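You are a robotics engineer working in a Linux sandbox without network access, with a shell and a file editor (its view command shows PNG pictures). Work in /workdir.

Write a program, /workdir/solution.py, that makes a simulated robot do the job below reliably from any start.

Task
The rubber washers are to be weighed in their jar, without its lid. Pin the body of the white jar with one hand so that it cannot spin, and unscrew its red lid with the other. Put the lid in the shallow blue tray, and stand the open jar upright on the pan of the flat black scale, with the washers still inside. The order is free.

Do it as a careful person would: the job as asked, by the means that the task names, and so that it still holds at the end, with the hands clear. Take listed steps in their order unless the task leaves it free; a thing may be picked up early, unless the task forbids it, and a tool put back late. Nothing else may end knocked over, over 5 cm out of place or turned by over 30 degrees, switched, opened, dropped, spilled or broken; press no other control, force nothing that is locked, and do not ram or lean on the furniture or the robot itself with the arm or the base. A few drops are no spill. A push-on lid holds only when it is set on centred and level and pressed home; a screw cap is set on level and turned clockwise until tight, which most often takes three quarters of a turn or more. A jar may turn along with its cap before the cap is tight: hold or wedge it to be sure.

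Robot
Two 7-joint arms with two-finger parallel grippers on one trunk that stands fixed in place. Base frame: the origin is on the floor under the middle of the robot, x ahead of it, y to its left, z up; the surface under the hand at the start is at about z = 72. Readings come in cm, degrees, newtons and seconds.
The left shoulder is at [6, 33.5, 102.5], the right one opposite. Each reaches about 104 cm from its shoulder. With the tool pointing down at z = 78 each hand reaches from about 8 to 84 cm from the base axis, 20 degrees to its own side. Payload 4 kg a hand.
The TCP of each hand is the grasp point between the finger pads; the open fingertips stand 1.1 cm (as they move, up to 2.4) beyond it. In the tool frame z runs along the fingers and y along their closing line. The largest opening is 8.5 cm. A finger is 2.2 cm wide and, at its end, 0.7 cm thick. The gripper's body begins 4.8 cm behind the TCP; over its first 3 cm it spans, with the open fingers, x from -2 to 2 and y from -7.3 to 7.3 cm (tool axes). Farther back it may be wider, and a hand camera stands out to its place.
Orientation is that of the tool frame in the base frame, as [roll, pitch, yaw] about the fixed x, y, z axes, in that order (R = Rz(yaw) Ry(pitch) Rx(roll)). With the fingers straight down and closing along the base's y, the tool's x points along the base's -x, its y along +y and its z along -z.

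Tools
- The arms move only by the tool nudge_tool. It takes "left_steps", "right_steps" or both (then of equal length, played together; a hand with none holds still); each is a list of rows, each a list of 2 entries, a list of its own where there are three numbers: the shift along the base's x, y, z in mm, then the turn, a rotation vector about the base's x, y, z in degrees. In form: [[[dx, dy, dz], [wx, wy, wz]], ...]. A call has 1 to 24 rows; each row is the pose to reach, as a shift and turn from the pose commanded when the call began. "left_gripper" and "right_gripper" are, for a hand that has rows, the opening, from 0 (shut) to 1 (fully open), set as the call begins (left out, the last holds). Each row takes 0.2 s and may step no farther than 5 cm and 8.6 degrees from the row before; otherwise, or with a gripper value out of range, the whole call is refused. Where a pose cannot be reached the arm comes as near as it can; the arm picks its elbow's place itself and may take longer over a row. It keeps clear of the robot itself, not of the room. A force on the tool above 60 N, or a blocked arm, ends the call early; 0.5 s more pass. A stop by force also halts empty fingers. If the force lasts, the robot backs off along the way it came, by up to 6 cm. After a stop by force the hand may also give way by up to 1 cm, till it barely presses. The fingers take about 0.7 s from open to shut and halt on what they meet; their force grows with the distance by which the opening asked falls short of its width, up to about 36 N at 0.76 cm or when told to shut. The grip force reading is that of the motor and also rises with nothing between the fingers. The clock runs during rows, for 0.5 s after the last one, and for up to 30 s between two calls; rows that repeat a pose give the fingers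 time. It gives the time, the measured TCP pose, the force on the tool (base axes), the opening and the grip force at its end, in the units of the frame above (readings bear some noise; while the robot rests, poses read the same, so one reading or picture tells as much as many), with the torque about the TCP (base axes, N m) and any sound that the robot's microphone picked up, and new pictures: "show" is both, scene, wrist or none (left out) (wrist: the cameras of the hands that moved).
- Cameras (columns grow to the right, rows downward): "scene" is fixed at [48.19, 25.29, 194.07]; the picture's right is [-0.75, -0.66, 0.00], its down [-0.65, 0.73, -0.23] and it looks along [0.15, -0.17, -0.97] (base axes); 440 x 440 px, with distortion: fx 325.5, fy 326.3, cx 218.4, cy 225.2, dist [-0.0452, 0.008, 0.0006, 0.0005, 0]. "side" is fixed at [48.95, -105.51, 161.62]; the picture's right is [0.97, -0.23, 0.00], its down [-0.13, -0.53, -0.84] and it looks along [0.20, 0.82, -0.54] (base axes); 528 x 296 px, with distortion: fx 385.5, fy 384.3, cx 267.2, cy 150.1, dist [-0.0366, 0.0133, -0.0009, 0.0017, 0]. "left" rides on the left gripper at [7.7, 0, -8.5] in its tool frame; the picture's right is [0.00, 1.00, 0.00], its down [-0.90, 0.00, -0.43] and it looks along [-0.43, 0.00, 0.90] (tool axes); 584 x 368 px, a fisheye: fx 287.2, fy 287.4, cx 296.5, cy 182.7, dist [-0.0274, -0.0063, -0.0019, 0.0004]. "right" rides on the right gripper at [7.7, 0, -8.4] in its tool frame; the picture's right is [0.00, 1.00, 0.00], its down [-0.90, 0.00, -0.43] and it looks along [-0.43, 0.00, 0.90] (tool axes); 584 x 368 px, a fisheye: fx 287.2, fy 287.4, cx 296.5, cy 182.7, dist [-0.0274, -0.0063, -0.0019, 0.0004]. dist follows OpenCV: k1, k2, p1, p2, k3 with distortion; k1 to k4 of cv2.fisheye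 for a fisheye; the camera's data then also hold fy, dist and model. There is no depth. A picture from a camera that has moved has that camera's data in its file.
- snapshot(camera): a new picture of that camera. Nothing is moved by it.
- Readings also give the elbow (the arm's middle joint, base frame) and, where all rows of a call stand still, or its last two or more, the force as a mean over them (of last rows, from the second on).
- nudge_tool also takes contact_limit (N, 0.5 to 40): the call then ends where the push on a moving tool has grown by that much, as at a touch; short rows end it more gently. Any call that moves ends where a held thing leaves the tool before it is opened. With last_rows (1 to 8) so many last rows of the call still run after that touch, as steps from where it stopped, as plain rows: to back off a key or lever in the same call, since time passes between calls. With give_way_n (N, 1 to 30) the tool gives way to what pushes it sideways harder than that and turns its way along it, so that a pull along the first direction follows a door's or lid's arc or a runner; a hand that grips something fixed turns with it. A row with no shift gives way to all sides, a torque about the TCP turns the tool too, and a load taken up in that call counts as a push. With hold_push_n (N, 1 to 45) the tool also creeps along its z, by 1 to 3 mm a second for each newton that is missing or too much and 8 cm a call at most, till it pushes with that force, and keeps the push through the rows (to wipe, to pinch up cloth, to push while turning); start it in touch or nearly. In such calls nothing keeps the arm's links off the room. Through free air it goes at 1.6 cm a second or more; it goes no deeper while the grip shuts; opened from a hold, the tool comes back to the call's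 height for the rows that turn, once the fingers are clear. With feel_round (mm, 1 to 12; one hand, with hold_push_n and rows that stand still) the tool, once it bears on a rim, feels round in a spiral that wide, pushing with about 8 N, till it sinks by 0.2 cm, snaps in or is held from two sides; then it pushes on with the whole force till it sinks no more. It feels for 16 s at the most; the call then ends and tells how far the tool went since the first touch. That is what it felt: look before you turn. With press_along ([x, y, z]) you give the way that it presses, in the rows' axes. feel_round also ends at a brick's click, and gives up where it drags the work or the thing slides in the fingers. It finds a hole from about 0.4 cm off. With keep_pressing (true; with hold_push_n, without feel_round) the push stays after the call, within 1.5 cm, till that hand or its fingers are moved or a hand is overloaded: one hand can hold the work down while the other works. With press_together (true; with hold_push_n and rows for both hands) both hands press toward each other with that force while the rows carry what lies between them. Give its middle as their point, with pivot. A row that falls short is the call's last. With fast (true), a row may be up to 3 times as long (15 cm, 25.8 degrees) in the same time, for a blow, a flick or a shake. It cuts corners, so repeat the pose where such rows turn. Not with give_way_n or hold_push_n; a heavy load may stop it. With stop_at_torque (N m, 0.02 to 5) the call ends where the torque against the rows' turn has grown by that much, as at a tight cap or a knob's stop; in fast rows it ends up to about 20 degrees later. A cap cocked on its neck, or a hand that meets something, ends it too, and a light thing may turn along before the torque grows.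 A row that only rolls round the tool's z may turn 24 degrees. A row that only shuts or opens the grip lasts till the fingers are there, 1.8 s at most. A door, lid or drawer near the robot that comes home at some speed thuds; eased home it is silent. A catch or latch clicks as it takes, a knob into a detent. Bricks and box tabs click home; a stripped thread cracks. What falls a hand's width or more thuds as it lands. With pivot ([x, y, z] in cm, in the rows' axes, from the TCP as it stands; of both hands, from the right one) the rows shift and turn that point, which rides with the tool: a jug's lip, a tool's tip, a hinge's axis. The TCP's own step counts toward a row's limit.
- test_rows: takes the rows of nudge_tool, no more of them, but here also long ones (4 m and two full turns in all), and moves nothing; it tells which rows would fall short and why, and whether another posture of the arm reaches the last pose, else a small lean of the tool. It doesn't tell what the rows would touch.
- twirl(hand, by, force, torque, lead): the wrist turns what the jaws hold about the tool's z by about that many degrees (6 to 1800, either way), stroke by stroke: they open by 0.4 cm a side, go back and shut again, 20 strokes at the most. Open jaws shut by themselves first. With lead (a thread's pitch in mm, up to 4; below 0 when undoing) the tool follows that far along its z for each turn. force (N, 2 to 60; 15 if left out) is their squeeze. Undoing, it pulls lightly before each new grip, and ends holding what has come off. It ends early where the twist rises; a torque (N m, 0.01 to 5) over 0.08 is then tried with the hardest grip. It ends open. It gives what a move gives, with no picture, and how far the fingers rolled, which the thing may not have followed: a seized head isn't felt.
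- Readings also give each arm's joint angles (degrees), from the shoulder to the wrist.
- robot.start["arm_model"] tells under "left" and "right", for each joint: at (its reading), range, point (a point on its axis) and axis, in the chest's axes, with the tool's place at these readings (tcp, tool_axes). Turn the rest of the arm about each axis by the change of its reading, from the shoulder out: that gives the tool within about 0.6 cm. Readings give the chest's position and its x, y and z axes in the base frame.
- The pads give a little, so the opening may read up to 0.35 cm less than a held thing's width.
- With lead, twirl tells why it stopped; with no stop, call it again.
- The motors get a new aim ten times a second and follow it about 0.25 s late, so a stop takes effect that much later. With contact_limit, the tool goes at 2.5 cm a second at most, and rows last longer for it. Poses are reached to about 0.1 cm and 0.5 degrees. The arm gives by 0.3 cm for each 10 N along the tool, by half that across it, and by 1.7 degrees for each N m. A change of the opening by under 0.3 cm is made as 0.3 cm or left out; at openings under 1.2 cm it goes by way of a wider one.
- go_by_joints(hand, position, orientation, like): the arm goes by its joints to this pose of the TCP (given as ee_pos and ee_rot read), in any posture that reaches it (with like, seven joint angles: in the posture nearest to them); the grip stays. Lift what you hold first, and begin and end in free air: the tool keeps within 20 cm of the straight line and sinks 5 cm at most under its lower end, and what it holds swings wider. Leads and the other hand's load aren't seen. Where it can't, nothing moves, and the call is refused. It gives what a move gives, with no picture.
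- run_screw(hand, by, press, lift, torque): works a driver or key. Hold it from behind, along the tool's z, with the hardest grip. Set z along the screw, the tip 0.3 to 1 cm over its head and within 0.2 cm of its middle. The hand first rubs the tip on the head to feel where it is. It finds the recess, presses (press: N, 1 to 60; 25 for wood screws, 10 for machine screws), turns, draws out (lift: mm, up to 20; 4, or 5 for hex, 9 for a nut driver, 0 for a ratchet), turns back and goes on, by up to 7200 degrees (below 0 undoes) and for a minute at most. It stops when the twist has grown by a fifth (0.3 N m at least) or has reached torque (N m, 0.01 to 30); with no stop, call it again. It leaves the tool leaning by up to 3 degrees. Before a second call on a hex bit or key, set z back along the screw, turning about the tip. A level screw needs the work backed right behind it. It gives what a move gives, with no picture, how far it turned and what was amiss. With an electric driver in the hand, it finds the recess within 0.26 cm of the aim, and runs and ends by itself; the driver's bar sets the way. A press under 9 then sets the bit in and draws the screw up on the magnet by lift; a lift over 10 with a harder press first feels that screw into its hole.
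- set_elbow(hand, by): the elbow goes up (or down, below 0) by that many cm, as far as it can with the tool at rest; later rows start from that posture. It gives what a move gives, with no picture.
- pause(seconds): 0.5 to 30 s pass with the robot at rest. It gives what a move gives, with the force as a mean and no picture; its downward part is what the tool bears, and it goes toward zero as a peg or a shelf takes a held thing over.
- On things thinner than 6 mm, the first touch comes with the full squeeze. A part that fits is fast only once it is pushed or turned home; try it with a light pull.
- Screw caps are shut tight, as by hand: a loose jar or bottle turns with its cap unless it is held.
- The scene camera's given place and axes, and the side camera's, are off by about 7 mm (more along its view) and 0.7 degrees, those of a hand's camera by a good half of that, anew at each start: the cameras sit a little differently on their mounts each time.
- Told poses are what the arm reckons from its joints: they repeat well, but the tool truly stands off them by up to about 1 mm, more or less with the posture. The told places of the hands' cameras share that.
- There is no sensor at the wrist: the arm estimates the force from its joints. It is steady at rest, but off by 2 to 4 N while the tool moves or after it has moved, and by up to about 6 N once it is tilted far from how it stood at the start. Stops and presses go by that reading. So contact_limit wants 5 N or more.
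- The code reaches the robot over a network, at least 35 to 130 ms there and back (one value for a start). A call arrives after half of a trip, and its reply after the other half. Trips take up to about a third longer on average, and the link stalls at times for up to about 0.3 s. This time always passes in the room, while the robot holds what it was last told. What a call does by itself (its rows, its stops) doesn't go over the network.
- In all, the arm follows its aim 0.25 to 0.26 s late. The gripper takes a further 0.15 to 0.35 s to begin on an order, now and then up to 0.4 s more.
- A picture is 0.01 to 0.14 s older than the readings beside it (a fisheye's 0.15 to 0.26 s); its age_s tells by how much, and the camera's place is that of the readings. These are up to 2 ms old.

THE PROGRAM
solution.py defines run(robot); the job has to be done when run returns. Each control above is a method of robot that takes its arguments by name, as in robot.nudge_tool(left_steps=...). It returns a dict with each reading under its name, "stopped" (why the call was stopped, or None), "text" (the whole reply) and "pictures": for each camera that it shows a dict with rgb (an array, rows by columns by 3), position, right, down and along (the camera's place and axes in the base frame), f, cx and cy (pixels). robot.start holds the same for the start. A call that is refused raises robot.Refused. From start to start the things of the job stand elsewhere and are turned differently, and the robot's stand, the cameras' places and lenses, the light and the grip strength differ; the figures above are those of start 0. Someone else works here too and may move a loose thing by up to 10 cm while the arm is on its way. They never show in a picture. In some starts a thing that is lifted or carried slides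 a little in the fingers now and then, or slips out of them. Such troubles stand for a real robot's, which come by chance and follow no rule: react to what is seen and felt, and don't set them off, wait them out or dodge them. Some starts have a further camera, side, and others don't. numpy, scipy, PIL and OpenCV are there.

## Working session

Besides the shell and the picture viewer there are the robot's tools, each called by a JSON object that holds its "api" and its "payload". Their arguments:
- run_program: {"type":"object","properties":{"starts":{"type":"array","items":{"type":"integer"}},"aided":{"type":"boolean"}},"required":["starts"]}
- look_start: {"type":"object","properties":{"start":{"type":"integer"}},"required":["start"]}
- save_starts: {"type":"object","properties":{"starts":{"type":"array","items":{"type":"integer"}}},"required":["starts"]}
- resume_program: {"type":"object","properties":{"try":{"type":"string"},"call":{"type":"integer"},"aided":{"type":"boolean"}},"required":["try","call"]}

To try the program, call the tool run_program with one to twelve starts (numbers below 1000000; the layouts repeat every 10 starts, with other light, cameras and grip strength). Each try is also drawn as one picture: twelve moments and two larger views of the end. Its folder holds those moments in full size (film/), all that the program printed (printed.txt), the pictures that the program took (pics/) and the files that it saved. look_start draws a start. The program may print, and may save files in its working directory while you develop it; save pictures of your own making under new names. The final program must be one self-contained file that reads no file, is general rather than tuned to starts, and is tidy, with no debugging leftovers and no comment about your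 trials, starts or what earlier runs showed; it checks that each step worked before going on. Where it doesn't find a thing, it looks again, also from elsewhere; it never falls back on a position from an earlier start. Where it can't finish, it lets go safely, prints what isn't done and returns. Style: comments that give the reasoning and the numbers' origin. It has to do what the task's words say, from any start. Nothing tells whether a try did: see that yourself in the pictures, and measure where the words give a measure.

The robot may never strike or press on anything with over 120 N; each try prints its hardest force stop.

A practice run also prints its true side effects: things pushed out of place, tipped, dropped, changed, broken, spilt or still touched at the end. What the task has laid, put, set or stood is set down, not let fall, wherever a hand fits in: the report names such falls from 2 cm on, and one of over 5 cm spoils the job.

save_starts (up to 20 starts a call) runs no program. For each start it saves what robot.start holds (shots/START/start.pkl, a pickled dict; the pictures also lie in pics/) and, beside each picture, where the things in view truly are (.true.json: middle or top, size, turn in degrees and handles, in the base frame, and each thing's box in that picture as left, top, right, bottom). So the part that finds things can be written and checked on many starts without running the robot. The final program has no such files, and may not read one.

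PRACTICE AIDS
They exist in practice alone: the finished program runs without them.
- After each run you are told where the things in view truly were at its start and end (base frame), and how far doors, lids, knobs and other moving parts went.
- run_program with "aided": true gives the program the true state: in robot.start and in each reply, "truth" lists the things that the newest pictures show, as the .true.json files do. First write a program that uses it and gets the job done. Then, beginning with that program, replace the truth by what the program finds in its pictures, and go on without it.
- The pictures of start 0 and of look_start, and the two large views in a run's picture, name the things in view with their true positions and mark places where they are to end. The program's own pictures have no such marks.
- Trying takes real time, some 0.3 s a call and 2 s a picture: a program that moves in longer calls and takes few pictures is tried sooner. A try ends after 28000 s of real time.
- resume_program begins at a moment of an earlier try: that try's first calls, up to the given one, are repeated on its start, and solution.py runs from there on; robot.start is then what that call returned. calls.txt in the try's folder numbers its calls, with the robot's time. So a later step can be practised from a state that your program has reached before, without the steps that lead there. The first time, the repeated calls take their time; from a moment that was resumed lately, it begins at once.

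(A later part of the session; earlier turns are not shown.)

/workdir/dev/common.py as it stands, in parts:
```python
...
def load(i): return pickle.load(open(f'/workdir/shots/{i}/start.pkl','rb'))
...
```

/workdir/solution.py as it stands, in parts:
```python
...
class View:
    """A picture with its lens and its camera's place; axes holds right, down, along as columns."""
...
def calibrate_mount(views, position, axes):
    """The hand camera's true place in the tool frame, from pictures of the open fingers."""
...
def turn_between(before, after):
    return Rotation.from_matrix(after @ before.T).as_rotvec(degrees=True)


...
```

```bash
cd /workdir/dev; cat rep.py; python3 rep.py 013; ls ../runs/013_start9*; cut -c1-210 ../runs/013_start9*/trace.txt | sed -n 1,140p
```

```text
import sys,glob,re
for f in sorted(glob.glob(f'/workdir/runs/{sys.argv[1]}_*/trace.txt'),key=lambda f:int(re.search(r'start(\d+)',f)[1])):
    T=open(f).read().splitlines()
    c=lambda k:sum(k in l for l in T)
    print(f.split('/')[-2],{k:c(k) for k in('# regrip','# resync','# work place','# grip yaw','# grip lid','# room','# landing','# in hand','EXTRA','CRASH') if c(k)})
    for l in T:
        if ('STOP' in l and 'STOP touch' not in l) or 'EXTRA' in l and 'stopped in' not in l: print('    ',l[:30],l[l.find('STOP'):][:200] if 'STOP' in l else l[:250])
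013_start0 {'# work place': 2, '# grip yaw': 1, '# grip lid': 4, '# room': 1, '# landing': 1, '# in hand': 1, 'EXTRA': 1}
         EXTRA ['right hand out of      EXTRA ['right hand out of reach, approached as far as the arm can: row 1']
013_start9 {'# work place': 1, '# grip yaw': 1, '# grip lid': 16, '# room': 1, 'EXTRA': 1, 'CRASH': 1}
         EXTRA ['right hand out of      EXTRA ['right hand out of reach, approached as far as the arm can: row 1']
013_start10 {'# work place': 2, '# grip yaw': 1, '# grip lid': 4, '# room': 1, '# landing': 1, '# in hand': 1, 'EXTRA': 1}
         EXTRA ['right hand out of      EXTRA ['right hand out of reach, approached as far as the arm can: row 1']
013_start11 {'# work place': 1, '# grip yaw': 1, '# grip lid': 4, '# room': 1, '# landing': 1, '# in hand': 1, 'EXTRA': 1}
         EXTRA ['right hand out of      EXTRA ['right hand out of reach, approached as far as the arm can: row 1']
013_start12 {'# work place': 1, '# grip yaw': 1, '# grip lid': 7, '# room': 1, '# landing': 1, '# in hand': 1, 'EXTRA': 1}
         EXTRA ['right hand out of      EXTRA ['right hand out of reach, approached as far as the arm can: row 1']
013_start13 {'# resync': 1, '# work place': 3, '# grip yaw': 1, '# grip lid': 4, '# room': 1, '# landing': 1, '# in hand': 1, 'EXTRA': 2}
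         EXTRA ['right hand out of      EXTRA ['right hand out of reach, approached as far as the arm can: row 1']
         EXTRA ['right hand out of      EXTRA ['right hand out of reach, approached as far as the arm can: row 3 (row 3: joint 6, 7 at its end (1 is at the shoulder); short by 0.9 cm and 0.0 degrees)']
013_start14 {'# regrip': 3, '# resync': 9, '# work place': 5, '# grip yaw': 4, '# grip lid': 4, '# room': 1, '# in hand': 1, 'EXTRA': 13}
         EXTRA ['right hand out of      EXTRA ['right hand out of reach, approached as far as the arm can: row 1']
         EXTRA ['right hand out of      EXTRA ['right hand out of reach, approached as far as the arm can: row 2 (row 2: joint 4 at its end (1 is at the shoulder); short by 3.0 cm and 0.0 degrees)']
         EXTRA ['right hand out of      EXTRA ['right hand out of reach, approached as far as the arm can: row 1 (row 1: joint 4 at its end (1 is at the shoulder); short by 1.1 cm and 0.0 degrees)']
         EXTRA ['right hand out of      EXTRA ['right hand out of reach, approached as far as the arm can: row 1']
         EXTRA ['right hand out of      EXTRA ['right hand out of reach, approached as far as the arm can: row 2 (row 2: joint 4 at its end (1 is at the shoulder); short by 1.1 cm and 0.0 degrees)']
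         EXTRA ['right hand out of      EXTRA ['right hand out of reach, approached as far as the arm can: row 1 (row 1: joint 4 at its end (1 is at the shoulder); short by 1.0 cm and 0.0 degrees)']
         EXTRA ['right hand out of      EXTRA ['right hand out of reach, approached as far as the arm can: row 2 (row 2: joint 4 at its end (1 is at the shoulder); short by 1.1 cm and 1.0 degrees)']
         EXTRA ['right hand out of      EXTRA ['right hand out of reach, approached as far as the arm can: row 2 (row 2: joint 4 at its end (1 is at the shoulder); short by 0.8 cm and 1.0 degrees)']
         EXTRA ['right hand out of      EXTRA ['right hand out of reach, approached as far as the arm can: row 1']
         EXTRA ['right hand out of      EXTRA ['right hand out of reach, approached as far as the arm can: row 1 (row 1: joint 4 at its end (1 is at the shoulder); short by 0.6 cm and 0.0 degrees)']
         EXTRA ['right hand out of      EXTRA ['right hand out of reach, approached as far as the arm can: row 1 (row 1: joint 4 at its end (1 is at the shoulder); short by 1.0 cm and 0.0 degrees)']
         EXTRA ['right hand out of      EXTRA ['right hand out of reach, approached as far as the arm can: row 1']
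     154 248.9 l 8 [50.23, 1.65, 84 STOP stopped in row 8 (left hand): the held thing left the tool; the commanded pose is now the measured one
         EXTRA ['right hand out of      EXTRA ['right hand out of reach, approached as far as the arm can: row 3 (row 3: joint 4 at its end (1 is at the shoulder); short by 0.4 cm and 1.0 degrees)']
013_start15 {'# work place': 1, '# grip yaw': 1, '# grip lid': 4, '# room': 1, '# in hand': 1, 'EXTRA': 1}
         EXTRA ['right hand out of      EXTRA ['right hand out of reach, approached as far as the arm can: row 1']
     73 116.3 l 8 [62.29, 8.55, 83. STOP stopped in row 8 (left hand): the held thing left the tool; the commanded pose is now the measured one
013_start16 {'# work place': 1, '# grip yaw': 1, '# grip lid': 7, '# room': 1, '# landing': 1, '# in hand': 1, 'EXTRA': 1}
         EXTRA ['right hand out of      EXTRA ['right hand out of reach, approached as far as the arm can: row 1']
013_start17 {'# work place': 1, '# grip yaw': 1, '# grip lid': 4, '# room': 1, '# landing': 1, '# in hand': 1, 'EXTRA': 1}
         EXTRA ['right hand out of      EXTRA ['right hand out of reach, approached as far as the arm can: row 1']
013_start18 {'# regrip': 1, '# work place': 2, '# grip yaw': 2, '# grip lid': 9, '# room': 1, '# landing': 1, '# in hand': 1, 'EXTRA': 1}
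         EXTRA ['right hand out of      EXTRA ['right hand out of reach, approached as far as the arm can: row 1']
013_start19 {'# resync': 1, '# work place': 1, '# grip yaw': 1, '# grip lid': 16, '# room': 1, 'EXTRA': 1, 'CRASH': 1}
         EXTRA ['right hand out of      EXTRA ['right hand out of reach, approached as far as the arm can: row 1']
calls.txt
film
film.png
log.pkl
pics
printed.txt
solution.py
trace.txt
      TRUE washer jar [64.0, 0.0, 76.0] -70.0 0
      TRUE washer jar lid [64.0, 0.0, 79.5] -70.0 0
      TRUE stock tray [70.9, 28.6, 73.7] 85.0 0
      TRUE kitchen scale pan [80.8, -31.0, 83.8] -90.0 None
      TRUE brass tap [49.3, -20.2, 73.4] -91.0 6
      TRUE wooden footstool [80.8, -31.5, 77.0] -55.0 0
  # lid [63.98, -0.11, 80.3] 0.98 0.85
  # scale [78.32, -32.31, 83.8, 180.52] 0.65
  # tray [70.6, 28.44, 75.5, 84.9] 0.77 1.00
1 7.3 l 24 [42.37, 17.7, 107.87] [179.9, 0.1, -18.0] F [0.3, -0.7, 1.1] w 8.53 0 q [9, 12, -17, 87, 4, 81, -8] 
2 8.3 l 2 [42.41, 17.75, 107.87] [179.9, 0.1, -4.6] F [0.4, -0.4, 1.2] w 8.53 0 q [11, 12, -15, 87, 3, 81, -21] 
3 10.4 l 7 [56.8, 29.97, 108.59] [179.8, -24.9, -4.6] F [0.5, 0.4, 0.5] w 8.53 0 q [-4, 10, -8, 93, 1, 52, 0] 
  # tray [70.57, 28.69, 75.5, 85.28] 0.83 0.98
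  # room 8.34
  # grip yaw 55.00
6 16.5 r 18 [47.92, -25.67, 107.42] [179.8, 0.1, 55.1] F [-0.9, -0.2, 2.4] w 8.53 0 q [-16, 20, -37, 82, 12, 83, 34] 
7 19.1 r 10 [58.57, -7.82, 94.38] [179.4, -68.1, 55.8] F [0.5, -1.0, -1.7] w 8.53 0 q [-41, 68, -73, 121, -6, -18, 78] 
      TRUE white cement pack [88.8, -10.5, 75.0] None None
8 20.2 r 2 [58.58, -7.76, 88.3] [179.6, -68.1, 55.6] F [1.9, -1.3, -1.7] w 8.53 0 q [-40, 78, -70, 122, -1, -23, 82] 
9 24.4 r 0 [58.6, -7.81, 88.32] [179.6, -68.0, 55.6] F [-0.1, 1.4, -1.9] w 8.53 0 q [-6, 48, -11, 123, 56, -56, -3] 
    EXTRA ['right hand out of reach, approached as far as the arm can: row 1']
  # lid [64.03, 0.04, 80.41] 0.98 0.92
12 27.6 r 5 [60.64, -4.74, 80.39] [179.6, -68.1, 55.6] F [0.9, 0.1, -0.7] w 8.53 0 q [-1, 61, -11, 116, 50, -58, 4] 
  # lid [64.03, 0.06, 80.37] 0.98 1.00
15 32.7 r 14 [63.81, -0.23, 76.45] [179.6, -68.0, 55.6] F [-0.2, -0.1, -1.3] w 8.53 0 q [4, 68, -11, 106, 46, -56, 3] 
  # lid [64.17, 0.19, 80.37] 0.98 0.67
18 36.7 r 1 [63.81, -0.26, 76.46] [179.6, -68.0, 55.6] F [-0.3, -0.1, 1.1] w 7.88 46 q [4, 68, -11, 106, 46, -56, 3] 
  # work place [54.03, -2.94, 80.37]
19 37.9 r 3 [63.78, -0.31, 77.61] [179.6, -68.0, 55.6] F [1.0, 0.1, -2.7] w 7.88 46 q [4, 66, -12, 107, 46, -55, 2] 
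      TRUE washer jar [64.0, 0.0, 77.1] -70.0 0
      TRUE washer jar lid [64.0, 0.0, 80.7] -70.0 0
20 39.9 r 7 [53.84, -3.3, 77.59] [179.9, -67.9, 60.0] F [2.3, -1.6, -1.8] w 7.88 46 q [1, 66, -9, 123, 50, -66, 12] 
      TRUE washer jar [54.0, -3.0, 77.2] -65.0 0
      TRUE washer jar lid [54.0, -3.0, 80.7] -65.0 0
21 43.5 r 24 [53.94, -3.28, 76.72] [-179.8, -68.0, 59.7] F [1.4, 0.1, 1.6] w 7.88 45 q [1, 67, -9, 122, 50, -66, 13] STOP touch
      TRUE washer jar [54.1, -3.0, 76.3] -65.0 0
      TRUE washer jar lid [54.1, -3.0, 79.8] -65.0 0
22 45.2 r 16 [53.94, -3.24, 76.72] [-179.8, -68.0, 59.7] F [1.3, 0.3, 2.4] w 7.88 45 q [1, 67, -9, 122, 50, -66, 13] STOP touch
23 46.1 r 1 [53.85, -3.3, 76.74] [-179.7, -68.0, 59.6] F [2.1, 0.4, 3.0] w 7.88 46 q [1, 67, -9, 122, 50, -67, 13] 
  # pinned [54.22, -2.75, 80.62] [0.03, 0.03, 1.0] 0.64
26 50.5 l 12 [57.25, 2.39, 94.06] [179.8, 24.9, 59.9] F [0.5, 0.2, 0.3] w 8.53 0 q [17, 47, -3, 60, -23, 79, -74] 
27 51.3 l 1 [57.15, 2.42, 92.66] [179.7, 24.9, 59.8] F [-0.6, 0.0, 0.6] w 8.53 0 q [17, 48, -3, 62, -23, 77, -73] 
  # lid [53.99, -2.99, 80.67] 0.97 0.99
30 55.0 l 5 [53.94, -2.97, 82.84] [179.9, 24.8, 25.1] F [-0.3, 0.5, 1.0] w 8.53 0 q [24, 63, -7, 47, -13, 85, -51] 
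  # grip lid [54.04, -3.0, 80.6] 0.99
33 58.7 l 6 [53.98, -2.97, 80.6] [-180.0, 24.9, 25.1] F [0.4, -0.6, 0.9] w 8.53 0 q [24, 65, -7, 48, -13, 83, -50] 
34 60.4 l 1 [54.01, -3.0, 80.63] [179.8, 24.9, 25.1] F [0.6, -1.1, 2.6] w 8.04 45 q [24, 65, -7, 48, -14, 83, -50] 
35 63.0 l 10 [54.0, -2.97, 80.75] [179.9, 24.7, 95.0] F [1.9, -0.6, 0.1] w 8.04 46 q [27, 46, 1, 90, -38, 37, -92] 
      TRUE washer jar lid [54.0, -2.9, 79.9] 5.0 0
36 64.0 l 2 [54.0, -2.98, 80.93] [179.9, 24.6, 94.9] F [2.0, 0.3, -7.4] w 8.04 45 q [27, 46, 1, 90, -38, 37, -92] 
      TRUE washer jar lid [54.0, -3.0, 80.1] 4.0 0
      TRUE washer jar [54.0, -3.0, 76.5] -65.0 0
  # pull 0.28
38 66.9 l 2 [54.03, -2.98, 80.73] [180.0, 24.8, 94.9] F [0.1, -1.2, 1.8] w 8.04 45 q [27, 46, 1, 90, -38, 37, -91] 
      TRUE washer jar [54.0, -3.0, 76.2] -65.0 0
      TRUE washer jar lid [54.0, -3.0, 79.9] 4.0 0
39 68.6 l 1 [54.02, -2.96, 80.76] [180.0, 24.8, 94.9] F [0.9, -0.1, 0.1] w 8.53 0 q [26, 46, 1, 90, -38, 37, -91] 
40 69.8 l 3 [54.0, -3.01, 82.92] [179.9, 24.8, 94.9] F [0.4, -0.6, 0.4] w 8.53 0 q [27, 44, 2, 89, -37, 39, -93] 
41 72.4 l 10 [54.02, -2.95, 82.83] [179.9, 25.0, 25.1] F [-0.2, -0.2, 0.9] w 8.53 0 q [24, 63, -7, 47, -14, 86, -50] 
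  # grip lid [54.03, -3.0, 80.67] 1.00
44 76.2 l 6 [54.01, -3.0, 80.68] [179.9, 25.0, 25.0] F [0.7, -0.4, 2.1] w 8.53 0 q [24, 65, -7, 47, -14, 83, -50] 
45 78.2 l 1 [54.01, -3.01, 80.72] [179.8, 25.0, 25.0] F [0.9, -0.5, 1.9] w 7.96 45 q [24, 65, -7, 48, -14, 83, -50] 
46 80.8 l 10 [53.98, -2.92, 80.77] [-180.0, 24.8, 94.9] F [1.5, -1.1, 1.2] w 7.96 46 q [27, 46, 1, 90, -38, 37, -91] 
      TRUE washer jar lid [54.0, -2.9, 79.9] 74.0 0
47 81.8 l 2 [53.95, -2.96, 80.99] [179.9, 24.6, 94.8] F [2.5, 0.2, -7.2] w 7.96 46 q [27, 46, 2, 90, -38, 37, -91] 
      TRUE washer jar [54.0, -2.9, 76.5] -65.0 0
      TRUE washer jar lid [54.0, -2.9, 80.2] 74.0 0
  # pull 0.29
49 83.9 l 2 [54.03, -3.08, 80.83] [180.0, 24.8, 94.8] F [0.9, 1.4, -1.1] w 7.96 45 q [27, 46, 1, 90, -38, 37, -91] 
      TRUE washer jar [54.0, -3.1, 76.3] -65.0 0
      TRUE washer jar lid [54.0, -3.1, 80.0] 74.0 0
50 85.1 l 1 [53.96, -3.03, 80.8] [180.0, 24.8, 94.8] F [1.4, -0.4, 0.5] w 8.53 0 q [27, 46, 1, 90, -38, 37, -91] 
51 86.3 l 3 [54.0, -3.03, 83.05] [179.9, 24.8, 94.7] F [-0.7, 0.7, 0.9] w 8.53 0 q [28, 44, 2, 89, -37, 40, -93] 
52 88.9 l 10 [53.94, -2.98, 82.84] [179.9, 25.0, 24.8] F [-0.8, 0.5, 1.3] w 8.53 0 q [25, 63, -6, 47, -14, 86, -50] 
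  # grip lid [54.61, -2.74, 82.15] 1.00
55 91.9 l 3 [54.61, -2.69, 82.17] [179.8, 24.9, 25.0] F [-1.2, -0.5, 1.8] w 8.53 0 q [24, 64, -6, 45, -14, 86, -50] 
56 93.6 l 1 [54.58, -2.74, 82.21] [179.6, 24.9, 25.0] F [-0.8, -0.1, 2.0] w 7.75 46 q [24, 64, -6, 46, -14, 86, -50] 
57 96.2 l 10 [54.32, -2.61, 82.2] [-179.9, 25.0, 95.1] F [-5.4, 0.8, 4.0] w 7.75 46 q [26, 45, 1, 89, -37, 38, -93] 
      TRUE washer jar [54.3, -3.3, 76.2] -66.0 1
      TRUE washer jar lid [54.4, -3.3, 79.9] 144.0 1
58 97.2 l 2 [54.24, -2.56, 82.36] [-179.9, 24.8, 95.2] F [-4.3, 0.9, -3.3] w 7.72 45 q [26, 45, 1, 89, -36, 39, -93] 
      TRUE washer jar lid [54.3, -3.2, 80.1] 144.0 1
  # pull 0.16
60 99.3 l 2 [54.28, -2.62, 82.24] [-179.9, 25.0, 95.2] F [-4.6, 1.7, 2.0] w 7.72 45 q [26, 45, 1, 89, -37, 38, -93] 
61 101.5 l 1 [54.12, -2.52, 82.28] [-179.9, 25.0, 95.3] F [-0.3, -0.4, 0.4] w 8.53 0 q [26, 45, 1, 90, -37, 38, -93] 
      TRUE washer jar [54.0, -3.0, 76.3] -65.0 0
      TRUE washer jar lid [54.0, -2.9, 80.0] 144.0 0
62 102.7 l 3 [54.56, -2.8, 84.47] [-179.9, 24.9, 95.3] F [0.7, 0.6, -0.4] w 8.53 0 q [27, 43, 2, 88, -36, 42, -95] 
63 105.3 l 10 [54.57, -2.72, 84.39] [179.9, 24.9, 25.1] F [-1.0, -0.8, 1.2] w 8.53 0 q [24, 63, -7, 44, -13, 88, -51] 
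  # grip lid [51.67, -3.01, 80.63] 1.00
  # lid [51.66, -3.02, 80.61] 0.97 0.99
68 110.0 l 2 [51.61, -2.98, 82.83] [179.8, 24.9, 25.2] F [0.5, -1.3, 1.7] w 8.53 0 q [25, 60, -8, 55, -14, 81, -51] 
  # grip lid [52.4, -2.13, 81.34] 0.97
71 113.7 l 5 [51.99, -2.47, 82.12] [179.5, 25.1, 24.6] F [0.1, -0.1, 4.0] w 8.53 0 q [24, 61, -8, 55, -14, 80, -49] STOP touch
      TRUE washer jar [54.0, -2.9, 76.2] -65.0 1
      TRUE washer jar lid [54.1, -2.9, 80.0] 146.0 1
72 114.5 l 1 [51.66, -2.92, 82.74] [179.7, 25.0, 24.7] F [0.5, -1.8, 1.3] w 8.53 0 q [25, 60, -8, 54, -14, 81, -50] 
  # lid [52.63, -2.01, 81.41] 0.89 0.96
75 117.2 l 1 [52.68, -1.96, 83.61] [179.6, 25.1, 24.7] F [0.1, -0.3, 0.7] w 8.53 0 q [24, 60, -8, 52, -14, 83, -50] 
  # grip lid [52.78, -1.94, 81.56] 0.86
78 120.8 l 6 [52.93, -2.29, 81.85] [178.9, 25.0, 24.3] F [-1.0, 0.8, 7.1] w 8.6 2 q [24, 62, -8, 53, -14, 81, -49] 
      TRUE washer jar [54.1, -2.8, 76.1] -65.0 2
      TRUE washer jar lid [54.2, -2.9, 79.9] 146.0 2
79 122.0 l 3 [52.67, -1.97, 83.63] [179.6, 25.0, 24.7] F [-0.1, -0.3, 0.7] w 8.53 0 q [24, 60, -8, 52, -14, 83, -50] 
      TRUE washer jar [54.0, -2.9, 76.2] -65.0 1
      TRUE washer jar lid [54.1, -2.9, 80.0] 146.0 1
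  # lid [52.88, -1.82, 81.71] 0.84 0.97
82 124.6 l 1 [52.89, -1.77, 83.89] [179.7, 25.1, 24.7] F [0.0, -0.4, 1.6] w 8.53 0 q [24, 60, -8, 52, -14, 84, -50] 
  # grip lid [52.9, -1.7, 81.76] 0.89
85 128.2 l 6 [52.97, -1.75, 81.97] [179.1, 25.0, 24.4] F [-0.8, -0.4, 5.5] w 8.56 1 q [23, 61, -8, 53, -14, 81, -48] 
86 130.4 l 1 [53.23, -1.41, 83.11] [178.2, 24.6, 24.4] F [-4.7, 9.7, 23.6] w 3.2 30 q [23, 60, -8, 54, -14, 81, -48] 
      TRUE washer jar [54.2, -3.3, 76.1] -66.0 2
      TRUE washer jar lid [54.3, -3.5, 79.9] 146.0 2
87 134.2 l 1 [53.28, -1.01, 83.49] [178.1, 25.0, 24.4] F [-0.7, -0.6, 0.7] w 8.48 0 q [22, 60, -8, 54, -14, 81, -48] 
      TRUE washer jar [54.1, -2.9, 76.3] -66.0 2
      TRUE washer jar lid [54.1, -3.0, 80.0] 146.0 2
88 135.4 l 3 [52.83, -1.81, 83.9] [179.7, 24.7, 25.1] F [-0.2, -0.8, 1.0] w 8.48 0 q [24, 60, -7, 52, -14, 83, -50] 
  # lid [53.01, -1.8, 81.84] 0.86 0.99
91 138.0 l 1 [52.99, -1.7, 83.99] [179.7, 24.8, 25.1] F [-0.3, -1.0, 1.5] w 8.48 0 q [24, 60, -7, 52, -14, 84, -50] 
  # grip lid [52.95, -1.76, 81.81] 0.79
94 141.7 l 6 [52.89, -1.51, 81.99] [179.3, 24.8, 24.8] F [-1.4, -1.3, 6.8] w 8.53 2 q [23, 61, -7, 54, -14, 80, -48] 
95 144.1 l 1 [53.2, -1.2, 83.19] [178.0, 24.5, 24.4] F [-3.5, 10.2, 22.5] w 3.04 44 q [22, 60, -8, 55, -14, 80, -48] 
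      TRUE washer jar [54.1, -3.2, 76.1] -66.0 3
      TRUE washer jar lid [54.2, -3.4, 79.9] 145.0 3
96 147.7 l 1 [53.25, -0.75, 83.52] [177.9, 24.6, 24.5] F [-0.3, -1.4, 1.4] w 8.48 0 q [22, 59, -8, 55, -14, 80, -48] 
      TRUE washer jar [54.1, -2.9, 76.3] -66.0 2
      TRUE washer jar lid [54.1, -3.0, 80.0] 144.0 2
97 148.8 l 3 [53.02, -1.71, 84.02] [179.8, 25.1, 24.9] F [0.1, -0.4, 0.4] w 8.48 0 q [24, 60, -7, 51, -14, 84, -50] 
  # lid [52.97, -1.83, 81.85] 0.85 0.99
100 151.5 l 1 [53.03, -1.74, 83.98] [179.8, 25.2, 24.9] F [0.1, -0.4, 0.3] w 8.48 0 q [24, 60, -7, 51, -14, 84, -50] 
  # grip lid [52.96, -1.78, 81.87] 0.65
103 155.1 l 6 [53.08, -1.95, 82.02] [179.6, 25.2, 24.8] F [-1.2, -0.3, 3.2] w 8.53 1 q [24, 62, -7, 52, -14, 82, -49] 
104 157.8 l 1 [53.41, -1.64, 83.14] [177.8, 24.6, 24.2] F [-5.5, 10.1, 22.0] w 3.69 42 q [23, 60, -8, 54, -14, 81, -48] 
      TRUE washer jar [54.2, -3.3, 76.2] -66.0 4
      TRUE washer jar lid [54.2, -3.5, 80.0] 144.0 4
105 160.9 l 1 [53.44, -1.16, 83.32] [177.4, 24.9, 24.2] F [-0.9, -0.2, 1.7] w 8.53 0 q [22, 60, -8, 54, -14, 81, -47] 
      TRUE washer jar [54.1, -2.9, 76.3] -66.0 3
      TRUE washer jar lid [54.0, -3.1, 80.0] 143.0 3
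106 162.1 l 3 [52.96, -1.75, 83.97] [179.6, 25.0, 24.7] F [-1.9, -0.4, 1.2] w 8.53 0 q [24, 60, -7, 52, -14, 84, -49] 
  # lid [52.96, -1.84, 81.89] 0.86 0.99
```

```bash
cd /workdir/dev; cat replay.py common.py; cat > t_cal.py <<'E'
import sys,pickle,glob,numpy as np
sys.path.insert(0,'/workdir'); import os; os.chdir('/tmp')
import solution as S
from scipy.spatial.transform import Rotation as R
def go(run,side):
    L=pickle.load(open(glob.glob(f'/workdir/runs/{run}/log.pkl')[0],'rb'))
    st=L[0][2]; told=S.View(st['pictures'][side])
    pos=np.array(st[side+'_ee_pos']);ax=R.from_euler('xyz',st[side+'_ee_rot'],degrees=True).as_matrix()
    tm=(told.position-pos)@ax, ax.T@told.axes
    views=[told]; w=8.53; n=0
    m=S.calibrate_mount(views,*tm); print(run,side,'start',np.round(m[0]-tm[0],2),np.round(S.turn_between(tm[1],m[1]),2),round(m[2],2))
    for name,kw,r in L[1:]:
        if name=='note': continue
        n+=1
        if name!='snapshot': w=r[side+'_grip_width']
        if name=='snapshot' and kw['camera']==side and w>8.4:
            v=S.View(r['pictures'][side]); views.append(v)
            m=S.calibrate_mount(views[-4:],*tm); m1=S.calibrate_mount([v],*tm)
            print(n,w,np.round(m[0]-tm[0],2),round(m[2],2),'| single',np.round(m1[0]-tm[0],2),round(m1[2],2))
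            if len(views)>11: break
for a in sys.argv[1:]: go(*a.split(':'))
E
python3 t_cal.py 013_start9:left 013_start19:left 013_start12:left 013_start18:left
```

```text
import pickle
from common import *
exec(open('/workdir/dev/p1_geom.py').read()+open('/workdir/dev/p2_find.py').read())
def shots(run):
    """all snapshots of a run: list of dict(n, cam, pic, pos, R, truth, w)"""
    L=pickle.load(open(f'/workdir/runs/{run}/log.pkl','rb')); out=[]; last=None; n=0; tr={}
    for name,kw,r in L:
        if name in('note','start'): continue
        n+=1
        if 'left_ee_pos' in r: last=r
        for t in r.get('truth') or []: tr={**tr,t['name']:t}
        if name=='snapshot':
            c=kw['camera']; d=dict(n=n,cam=c,pic=r['pictures'][c],truth=tr)
            if c in('left','right') and last:
                d['pos']=np.array(last[c+'_ee_pos']); d['R']=Rotation.from_euler('xyz',last[c+'_ee_rot'],degrees=True).as_matrix(); d['w']=last[c+'_grip_width']
            out.append(d)
    return out
def mounted(S,cam):
    op=[d for d in S if d['cam']==cam and d['w']>8.45]; d=op[0]; v=View(d['pic'])
    m=calibrate_mount([View(e['pic']) for e in op[:4]],(v.position-d['pos'])@d['R'],d['R'].T@v.axes)
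    for d in S:
        if d['cam']==cam: d['view']=View(d['pic'],d['pos']+d['R']@m[0],d['R']@m[1])
        elif d['cam'] in('scene','side'): d['view']=View(d['pic'])
    return m
def draw(view,pts,z=2,col=(0,255,0),im=None):
    if im is None: im=cv2.resize(view.rgb.astype(np.uint8),None,fx=z,fy=z,interpolation=cv2.INTER_CUBIC)
    for u,v in view.project(pts): cv2.circle(im,(int((u+.5)*z),int((v+.5)*z)),1,col,-1)
    return im
def note(*a): pass
def first_views(run):
    s=pickle.load(open(f'/workdir/runs/{run}/log.pkl','rb'))[0][2]; out=[]
    for h in ('right','left'):
        c=s['pictures'][h]; v=View(c)
        R=Rotation.from_euler('xyz',s[h+'_ee_rot'],degrees=True).as_matrix(); p=np.array(s[h+'_ee_pos'])
        pos,ax=calibrate_mount([v],(v.position-p)@R,R.T@v.axes)[:2]; out.append(View(c,p+R@pos,R@ax))
    return out+[View(s['pictures'][c]) for c in ('scene','side') if c in s['pictures']]
import pickle,json,glob,numpy as np,cv2
def load(i): return pickle.load(open(f'/workdir/shots/{i}/start.pkl','rb'))
def truth(i):
    seen={}
    for f in sorted(glob.glob(f'/workdir/shots/{i}/pics/*.true.json')):
        for t in json.load(open(f))['things']: seen[t['name']]=t
    return seen
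def save(name,rgb): cv2.imwrite('/workdir/view/'+name,cv2.cvtColor(np.ascontiguousarray(rgb),cv2.COLOR_RGB2BGR))
def grid(ims,n):
    h=max(i.shape[0] for i in ims); w=max(i.shape[1] for i in ims)
    out=np.zeros((h*((len(ims)+n-1)//n),w*n,3),np.uint8)
    for k,i in enumerate(ims): out[k//n*h:k//n*h+i.shape[0],k%n*w:k%n*w+i.shape[1]]=i
    return out
def project(cam,P):
    P=np.atleast_2d(P)-cam['position']
    x,y,z=P@cam['right'],P@cam['down'],P@cam['along']
    d=cam['dist']
    if cam['model']=='fisheye':
        r=np.hypot(x,y); th=np.arctan2(r,z); t2=th*th
        s=th*(1+t2*(d[0]+t2*(d[1]+t2*(d[2]+t2*d[3]))))/np.maximum(r,1e-9)
        u,v=x*s,y*s
    else:
        a,b=x/z,y/z; r2=a*a+b*b; k=1+r2*(d[0]+r2*(d[1]+r2*d[4]))
        u=a*k+2*d[2]*a*b+d[3]*(r2+2*a*a); v=b*k+d[2]*(r2+2*b*b)+2*d[3]*a*b
    return np.stack([cam['f']*u+cam['cx'],cam['fy']*v+cam['cy']],-1)
def rd(p): return cv2.cvtColor(cv2.imread(p),cv2.COLOR_BGR2RGB)
def sheet(run,names,n=3,out='s.png',z=1):
    ims=[]
    for k in names:
        im=rd(f'/workdir/runs/{run}/pics/{k}.png')
        if z!=1: im=cv2.resize(im,None,fx=z,fy=z,interpolation=cv2.INTER_AREA if z<1 else cv2.INTER_CUBIC)
        cv2.putText(im,k,(3,14),0,.5,(255,255,0),1); ims.append(im)
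    save(out,grid(ims,n))
013_start9 left start [0.38 0.11 0.34] [-0.3   0.1   0.03] 0.99
5 8.53 [0.38 0.11 0.34] 1.0 | single [0.38 0.12 0.34] 0.88
29 8.53 [0.38 0.11 0.34] 1.0 | single [ 1.25 -0.22 -0.72] 0.54
32 8.53 [0.39 0.11 0.34] 1.0 | single [-1.43 -0.78  1.46] 0.41
43 8.53 [0.4  0.12 0.33] 0.99 | single [ 0.21  0.06 -0.93] 0.35
54 8.53 [ 0.38  0.18 -1.2 ] 0.55 | single [ 0.22  0.07 -0.93] 0.38
65 8.53 [-1.43 -0.78  1.44] 0.49 | single [-1.26  1.16 -0.03] 0.34
67 8.53 [-1.42 -0.78  1.44] 0.47 | single [-1.24  1.17 -0.04] 0.36
70 8.53 [-0.82 -1.26  0.29] 0.36 | single [-0.77 -1.17 -0.04] 0.38
74 8.53 [-0.75 -1.26  0.1 ] 0.46 | single [-0.77 -1.23  0.09] 0.36
77 8.53 [-0.69 -1.28 -0.06] 0.54 | single [-0.51 -1.42 -0.35] 0.34
81 8.53 [-0.58 -1.35 -0.24] 0.46 | single [-0.52 -1.41 -0.3 ] 0.32
013_start19 left start [ 0.69 -0.09  0.29] [ 0.04  0.06 -0.22] 0.97
5 8.52 [ 0.68 -0.08  0.3 ] 0.97 | single [ 0.68 -0.07  0.31] 0.8
29 8.52 [ 0.69 -0.08  0.3 ] 0.99 | single [ 1.18 -0.27 -0.27] 0.58
32 8.52 [ 0.7  -0.08  0.29] 1.0 | single [-0.75 -0.65  1.11] 0.39
43 8.52 [ 0.71 -0.07  0.29] 0.99 | single [-0.7  -0.63  1.17] 0.42
54 8.52 [-1.16 -0.9   1.24] 0.47 | single [-0.71 -0.62  1.1 ] 0.43
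56 8.52 [-0.72 -0.64  1.12] 0.57 | single [-0.72 -0.62  1.12] 0.41
59 8.52 [-1.15 -0.84  1.29] 0.53 | single [-1.18 -0.93  1.12] 0.49
63 8.52 [-1.15 -0.83  1.3 ] 0.55 | single [-1.15 -0.8   1.31] 0.51
66 8.52 [-1.15 -0.85  1.28] 0.59 | single [-1.17 -0.94  1.35] 0.45
70 8.52 [-1.16 -0.86  1.29] 0.64 | single [-1.18 -0.9   1.3 ] 0.46
74 8.52 [-1.16 -0.9   1.29] 0.64 | single [-1.17 -0.93  1.28] 0.43
013_start12 left start [-0.11 -0.28  0.32] [-0.16 -0.08  0.03] 0.96
4 8.52 [-0.1  -0.28  0.32] 1.0 | single [-0.09 -0.29  0.31] 0.59
28 8.52 [-0.1  -0.28  0.32] 0.99 | single [-0.1  -0.27  0.29] 0.8
31 8.52 [-0.1  -0.28  0.31] 0.99 | single [ 0.14  0.5  -0.93] 0.18
42 8.52 [-0.09 -0.27  0.3 ] 0.95 | single [ 0.98 -0.89 -1.16] 0.2
53 8.52 [ 1.01 -0.73 -1.24] 0.39 | single [-0.52 -0.06  0.57] 0.26
55 8.52 [-0.5   0.    0.57] 0.31 | single [ 0.34 -0.75 -0.75] 0.28
58 8.52 [ 0.99 -0.88 -1.21] 0.27 | single [-0.03 -0.62 -0.45] 0.32
60 8.52 [ 0.26 -0.73 -0.71] 0.31 | single [-0.02 -0.62 -0.47] 0.31
63 8.52 [ 0.09 -0.69 -0.63] 0.32 | single [ 0.2  -0.81 -0.89] 0.31
73 8.52 [-1.23  0.36  1.38] 0.51 | single [ 0.11 -0.35  0.01] 0.51
76 8.52 [ 0.29 -0.44 -0.22] 0.57 | single [-0.08 -0.26  0.28] 0.58
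013_start18 left start [-0.2  -0.14  0.06] [-0.15  0.09  0.03] 0.92
5 8.51 [-0.2  -0.13  0.07] 1.0 | single [-0.2  -0.13  0.08] 0.99
46 8.51 [-0.2  -0.14  0.07] 1.0 | single [-0.18 -0.14  0.05] 0.77
49 8.51 [-0.19 -0.14  0.07] 1.0 | single [ 0.72 -1.11 -1.23] 0.15
60 8.51 [-0.18 -0.13  0.06] 1.0 | single [ 0.53 -1.33 -0.5 ] 0.16
71 8.51 [-0.58  0.07  0.44] 0.57 | single [ 0.85 -1.17 -1.25] 0.16
82 8.51 [ 0.3  -0.59 -1.02] 0.38 | single [ 0.08 -0.49 -0.83] 0.23
84 8.51 [ 0.27 -0.57 -0.99] 0.39 | single [-0.61  0.07  0.41] 0.27
87 8.51 [ 0.8  -0.63 -1.27] 0.31 | single [-0.56 -0.07  0.16] 0.2
91 8.51 [-0.64  0.1   0.4 ] 0.34 | single [-1.31 -0.68  0.79] 0.27
94 8.51 [-0.65  0.12  0.38] 0.32 | single [ 0.17 -0.6  -1.  ] 0.2
104 8.51 [-0.67  0.17  0.39] 0.41 | single [ 0.21 -0.32 -0.47] 0.49
```

```bash
cd /workdir/dev; echo ==15; grep -n "" ../runs/013_start15/trace.txt | cut -c1-200 | sed -n '/# pull/,$p' | tail -75 | head -50; echo ==14; cut -c1-190 ../runs/013_start14/trace.txt | sed -n 1,75p
```

```text
==15
66:47 78.6 l 2 [56.96, -0.95, 80.87] [-179.9, 25.0, 95.2] F [1.1, -0.4, -5.7] w 7.92 41 q [26, 48, 6, 86, -42, 42, -87] 
67:      TRUE washer jar [57.0, -0.9, 76.3] -70.0 1
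68:      TRUE washer jar lid [57.0, -1.0, 80.0] 70.0 1
69:  # pull 0.31
70:49 80.6 l 2 [56.97, -1.02, 80.62] [-179.9, 25.1, 95.2] F [1.6, 0.7, -0.1] w 7.92 40 q [26, 48, 6, 86, -42, 42, -87] 
71:      TRUE washer jar [57.0, -1.0, 76.0] -70.0 1
72:      TRUE washer jar lid [57.0, -1.0, 79.7] 70.0 1
73:50 81.6 l 1 [56.97, -1.02, 80.52] [-179.8, 25.2, 95.2] F [1.5, -0.5, 0.6] w 8.51 0 q [26, 48, 6, 86, -42, 42, -87] 
74:      TRUE washer jar [56.9, -0.9, 76.0] -70.0 0
75:      TRUE washer jar lid [56.9, -0.9, 79.7] 70.0 0
76:51 82.7 l 3 [56.93, -0.99, 82.82] [-179.9, 25.2, 95.2] F [0.0, -1.2, -0.5] w 8.51 0 q [27, 46, 7, 85, -41, 44, -89] 
77:52 85.3 l 10 [56.89, -0.97, 82.62] [-180.0, 25.0, 24.9] F [1.0, 0.9, -2.9] w 8.51 0 q [24, 67, -1, 39, -18, 91, -47] 
78:  # grip lid [56.78, -1.04, 80.74] 0.99
79:55 88.6 l 5 [56.75, -1.1, 80.72] [-180.0, 25.1, 25.1] F [0.4, 0.6, -2.2] w 8.51 0 q [24, 68, -1, 40, -18, 89, -47] 
80:      TRUE washer jar [57.0, -1.0, 76.0] -70.0 1
81:      TRUE washer jar lid [57.0, -1.0, 79.7] 70.0 1
82:56 90.2 l 1 [56.83, -1.03, 80.85] [179.9, 25.0, 25.1] F [1.8, 0.1, 0.4] w 8.0 41 q [24, 68, -1, 40, -18, 89, -47] 
83:      TRUE washer jar [56.9, -0.9, 76.0] -70.0 0
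84:      TRUE washer jar lid [56.9, -0.9, 79.7] 70.0 0
85:57 92.8 l 10 [56.9, -0.99, 80.89] [179.6, 25.2, 95.1] F [1.7, -3.0, 1.5] w 8.0 40 q [26, 48, 5, 86, -42, 41, -87] 
86:      TRUE washer jar lid [56.9, -0.9, 79.8] 140.0 0
87:58 93.7 l 2 [56.81, -0.91, 81.05] [179.6, 24.9, 95.2] F [3.9, -3.1, -3.7] w 8.0 40 q [26, 47, 6, 86, -41, 41, -88] 
88:      TRUE washer jar [56.9, -0.8, 76.2] -70.0 1
89:      TRUE washer jar lid [56.8, -0.8, 79.9] 140.0 1
90:  # pull 0.15
91:60 95.7 l 2 [56.86, -0.99, 80.91] [179.7, 24.9, 95.1] F [4.0, -0.8, 2.7] w 8.0 40 q [26, 48, 6, 86, -42, 41, -87] 
92:      TRUE washer jar [56.9, -0.8, 76.0] -70.0 0
93:      TRUE washer jar lid [56.9, -0.9, 79.8] 140.0 0
94:61 96.9 l 1 [56.74, -1.04, 80.75] [-179.7, 25.2, 95.3] F [1.2, 0.0, -0.3] w 8.51 0 q [26, 48, 5, 86, -42, 42, -87] 
95:      TRUE washer jar [57.0, -1.0, 76.0] -70.0 1
96:      TRUE washer jar lid [57.0, -1.0, 79.8] 140.0 1
97:62 98.0 l 3 [56.74, -1.01, 83.09] [-179.9, 25.2, 95.2] F [1.7, -1.6, -1.2] w 8.51 0 q [26, 46, 6, 86, -40, 44, -89] 
98:63 100.6 l 10 [56.69, -0.99, 82.92] [-179.9, 25.0, 25.0] F [-0.3, 1.0, -3.8] w 8.51 0 q [24, 66, -2, 40, -17, 91, -48] 
99:      TRUE washer jar [57.0, -1.0, 76.0] -70.0 0
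100:      TRUE washer jar lid [56.9, -1.0, 79.8] 140.0 0
101:  # grip lid [56.79, -1.03, 80.8] 1.00
102:66 104.1 l 6 [56.76, -1.03, 80.76] [-180.0, 25.1, 25.2] F [0.4, 0.9, -1.6] w 8.51 0 q [24, 68, -2, 40, -17, 89, -47] 
103:67 105.8 l 1 [56.8, -1.04, 80.89] [179.9, 25.1, 25.2] F [0.7, 0.3, 0.7] w 8.03 41 q [24, 68, -2, 40, -17, 89, -47] 
104:68 108.3 l 10 [56.84, -1.0, 80.96] [179.8, 25.3, 95.3] F [3.0, -4.0, 0.7] w 8.03 41 q [26, 48, 5, 86, -41, 41, -87] 
105:      TRUE washer jar [56.9, -0.8, 76.0] -70.0 0
106:      TRUE washer jar lid [56.8, -0.8, 79.9] -150.0 0
107:69 109.3 l 2 [56.8, -0.95, 81.27] [-180.0, 25.1, 95.4] F [2.7, -3.4, -2.2] w 8.03 41 q [26, 47, 5, 86, -41, 42, -88] 
108:      TRUE washer jar [56.9, -0.9, 76.0] -70.0 1
109:      TRUE washer jar lid [56.8, -0.8, 80.2] -150.0 0
110:  # pull 0.02
111:71 112.6 l 6 [56.82, -1.01, 83.11] [179.9, 24.9, 94.8] F [0.1, -0.6, -0.8] w 7.92 41 q [26, 46, 6, 85, -40, 44, -90] 
112:      TRUE washer jar lid [56.8, -1.2, 81.0] -138.0 2
113:  # pull 0.01
114:73 116.3 l 8 [62.29, 8.55, 83.06] [-179.9, 24.9, 95.2] F [1.0, -0.4, 0.0] w 2.72 0 q [15, 48, 7, 80, -38, 52, -82] STOP stopped in row 8 (left hand): the held thing left the tool; the commanded po
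115:      TRUE washer jar lid [62.3, 8.0, 73.2] -101.0 5
==14
      TRUE washer jar [64.0, 0.0, 76.0] -70.0 0
      TRUE washer jar lid [64.0, 0.0, 79.5] -70.0 0
      TRUE stock tray [69.7, 30.4, 73.7] -92.0 0
      TRUE kitchen scale pan [80.8, -31.0, 83.8] -90.0 None
      TRUE brass tap [49.3, -20.2, 73.4] -91.0 6
  # lid [63.78, 0.13, 80.3] 0.93 0.64
  # scale [79.71, -32.36, 83.8, 181.11] 0.74
  # tray [69.25, 31.15, 75.5, 88.58] 0.81 1.00
1 8.9 l 24 [43.21, 15.78, 109.62] [179.9, 0.0, -15.7] F [-0.6, 0.0, -0.2] w 8.5 0 q [21, 14, -5, 82, 1, 85, -10] 
2 9.8 l 2 [43.21, 15.76, 109.61] [179.9, 0.0, -2.2] F [0.3, 2.3, 0.6] w 8.5 0 q [22, 13, -3, 82, 0, 85, -23] 
3 12.6 l 7 [55.93, 31.92, 108.59] [-180.0, -25.1, -2.1] F [0.0, 1.3, 1.5] w 8.5 0 q [5, 8, 5, 95, -2, 51, 3] 
  # tray [69.63, 30.5, 75.5, 88.56] 0.89 0.99
  # room 8.50
  # grip yaw 55.00
6 18.6 r 18 [43.27, -15.61, 112.36] [-179.9, 0.2, 55.0] F [0.5, 0.4, 0.2] w 8.5 0 q [15, 14, -14, 76, 3, 90, 27] 
7 22.6 r 10 [58.41, -7.55, 94.18] [179.6, -67.8, 55.5] F [1.2, 2.8, 2.8] w 8.5 0 q [-42, 78, -84, 122, -35, -25, 112] 
      TRUE white cement pack [88.8, -10.5, 75.0] None None
      TRUE wooden footstool [80.8, -31.5, 77.0] -55.0 0
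8 24.4 r 2 [58.43, -7.6, 88.32] [179.7, -67.8, 55.4] F [0.3, 2.2, 2.0] w 8.5 0 q [-42, 89, -81, 122, -29, -28, 116] 
9 29.3 r 0 [58.43, -7.57, 88.34] [179.6, -67.9, 55.6] F [1.1, 3.5, 2.7] w 8.5 0 q [-11, 50, -20, 123, 54, -50, 2] 
    EXTRA ['right hand out of reach, approached as far as the arm can: row 1']
  # lid [64.15, 0.12, 80.45] 0.98 0.92
12 32.6 r 5 [60.75, -4.69, 80.43] [179.6, -67.9, 55.6] F [0.4, 3.0, 2.4] w 8.5 0 q [-6, 62, -18, 115, 49, -53, 9] 
  # lid [64.08, 0.03, 80.43] 0.98 0.99
15 37.6 r 14 [63.89, -0.31, 76.43] [179.6, -67.9, 55.5] F [-0.1, 2.7, 2.7] w 8.5 0 q [-1, 69, -19, 106, 46, -51, 9] 
  # lid [64.03, -0.01, 80.38] 0.98 0.81
18 41.1 r 1 [63.87, -0.29, 76.45] [-179.5, -68.1, 54.7] F [0.3, 1.8, 3.4] w 7.88 40 q [-1, 69, -19, 106, 46, -51, 8] 
  # work place [52.08, -2.97, 80.43]
19 42.3 r 3 [63.9, -0.24, 77.64] [-179.6, -68.1, 54.9] F [0.7, 2.8, 0.9] w 7.88 41 q [-1, 68, -19, 106, 46, -50, 8] 
      TRUE washer jar [64.1, 0.0, 77.2] -70.0 0
      TRUE washer jar lid [64.1, 0.0, 80.7] -70.0 0
20 44.7 r 9 [51.96, -3.25, 77.99] [179.8, -68.3, 60.2] F [1.7, 3.4, 7.6] w 7.8 40 q [-4, 67, -16, 126, 48, -64, 20] 
      TRUE washer jar [52.2, -2.8, 76.3] -69.0 0
      TRUE washer jar lid [52.2, -2.8, 79.8] -69.0 0
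21 46.4 r 24 [52.0, -3.29, 78.05] [-179.9, -68.5, 59.9] F [0.0, 3.0, 5.0] w 7.8 40 q [-4, 67, -16, 126, 48, -64, 20] STOP touch
      TRUE washer jar [52.2, -2.8, 76.4] -69.0 1
      TRUE washer jar lid [52.2, -2.8, 79.9] -69.0 1
22 48.2 r 24 [52.0, -3.3, 78.04] [-179.3, -68.3, 59.4] F [0.5, 3.3, 4.0] w 7.8 40 q [-5, 67, -16, 126, 48, -63, 20] STOP touch
23 49.0 r 1 [51.86, -3.33, 78.3] [179.8, -67.9, 60.2] F [0.2, 3.4, 1.4] w 7.8 40 q [-4, 66, -16, 126, 48, -63, 20] 
      TRUE washer jar [52.1, -2.9, 76.6] -69.0 0
      TRUE washer jar lid [52.1, -2.9, 80.1] -69.0 0
  # pinned [52.28, -2.58, 81.0] [0.01, 0.04, 1.0] 0.65
  # work place [45.28, -7.58, 81.0]
26 51.4 r 3 [51.86, -3.31, 79.51] [179.8, -68.0, 60.2] F [-0.1, 2.5, 1.4] w 7.8 40 q [-5, 64, -17, 127, 48, -62, 20] 
      TRUE washer jar [52.1, -2.8, 77.8] -69.0 0
      TRUE washer jar lid [52.1, -2.8, 81.3] -69.0 0
27 53.2 r 6 [45.06, -7.89, 79.56] [179.8, -68.0, 60.2] F [2.0, 2.9, 1.5] w 7.8 41 q [-10, 68, -13, 139, 52, -72, 31] 
      TRUE washer jar [45.3, -7.4, 77.9] -69.0 0
      TRUE washer jar lid [45.3, -7.4, 81.4] -69.0 0
28 57.9 r 24 [45.12, -7.94, 77.94] [179.6, -68.4, 60.4] F [2.1, 4.1, 5.3] w 7.8 40 q [-10, 71, -13, 138, 52, -73, 32] STOP touch
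      TRUE washer jar [45.4, -7.4, 76.3] -69.0 1
      TRUE washer jar lid [45.4, -7.5, 79.8] -69.0 1
29 59.8 r 12 [45.09, -7.9, 77.89] [179.3, -68.6, 60.7] F [1.3, 1.6, 5.4] w 7.8 40 q [-11, 72, -13, 138, 52, -73, 33] STOP touch
30 60.6 r 1 [45.07, -7.91, 77.9] [-179.7, -68.5, 59.8] F [0.6, 1.7, 5.5] w 7.8 40 q [-11, 71, -13, 138, 53, -73, 32] 
  # pinned [45.49, -7.19, 80.57] [0.02, 0.03, 1.0] 0.64
  # regrip
33 62.8 r 1 [45.11, -7.94, 77.78] [-179.8, -68.2, 59.9] F [1.1, 3.0, 3.3] w 8.5 0 q [-11, 71, -13, 138, 52, -73, 32] 
      TRUE washer jar [45.6, -6.7, 76.3] -66.0 5
      TRUE washer jar lid [45.4, -7.0, 79.8] -66.0 5
34 65.3 r 10 [42.38, -12.62, 81.78] [-179.9, -68.2, 59.9] F [0.9, 3.7, 2.2] w 8.5 0 q [-19, 65, -9, 145, 62, -72, 32] 
35 71.2 r 3 [42.02, -13.75, 84.39] [180.0, -68.1, 60.4] F [0.0, 3.6, 2.8] w 8.5 0 q [-63, 111, -83, 145, -42, -41, 148] 
    EXTRA ['right hand out of reach, approached as far as the arm can: row 2 (row 2: joint 4 at its end (1 is at the shoulder); short by 3.0 cm and 0.0 degrees)']
  # resync 6.02 0.41
  # lid [45.44, -6.91, 80.66] 0.97 0.94
  # grip yaw 65.00
38 73.7 r 2 [42.13, -13.79, 85.38] [180.0, -68.1, 60.4] F [0.9, 3.1, 0.2] w 8.5 0 q [-62, 107, -84, 145, -41, -39, 144] 
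    EXTRA ['right hand out of reach, approached as far as the arm can: row 1 (row 1: joint 4 at its end (1 is at the shoulder); short by 1.1 cm and 0.0 degrees)']
  # resync 3.28 0.41
39 75.0 r 2 [41.46, -15.41, 88.65] [-179.1, -68.1, 64.4] F [1.0, 3.9, 2.5] w 8.5 0 q [-67, 94, -83, 142, -56, -23, 152] 
40 80.1 r 0 [41.49, -15.44, 88.66] [-179.2, -68.1, 64.5] F [1.1, 2.3, 2.6] w 8.5 0 q [-57, 66, -54, 142, 61, -23, 33] 
    EXTRA ['right hand out of reach, approached as far as the arm can: row 1']
  # lid [45.46, -6.88, 80.68] 0.98 0.93
43 83.4 r 5 [43.0, -12.2, 80.69] [-179.2, -68.2, 64.5] F [0.1, 3.2, 2.8] w 8.5 0 q [-44, 76, -41, 138, 55, -35, 47] 
  # lid [45.38, -6.95, 80.68] 0.97 0.96
46 88.6 r 14 [45.29, -7.29, 76.69] [-179.2, -68.2, 64.4] F [-0.7, 2.2, 1.7] w 8.5 0 q [-33, 82, -39, 132, 49, -41, 51] 
```

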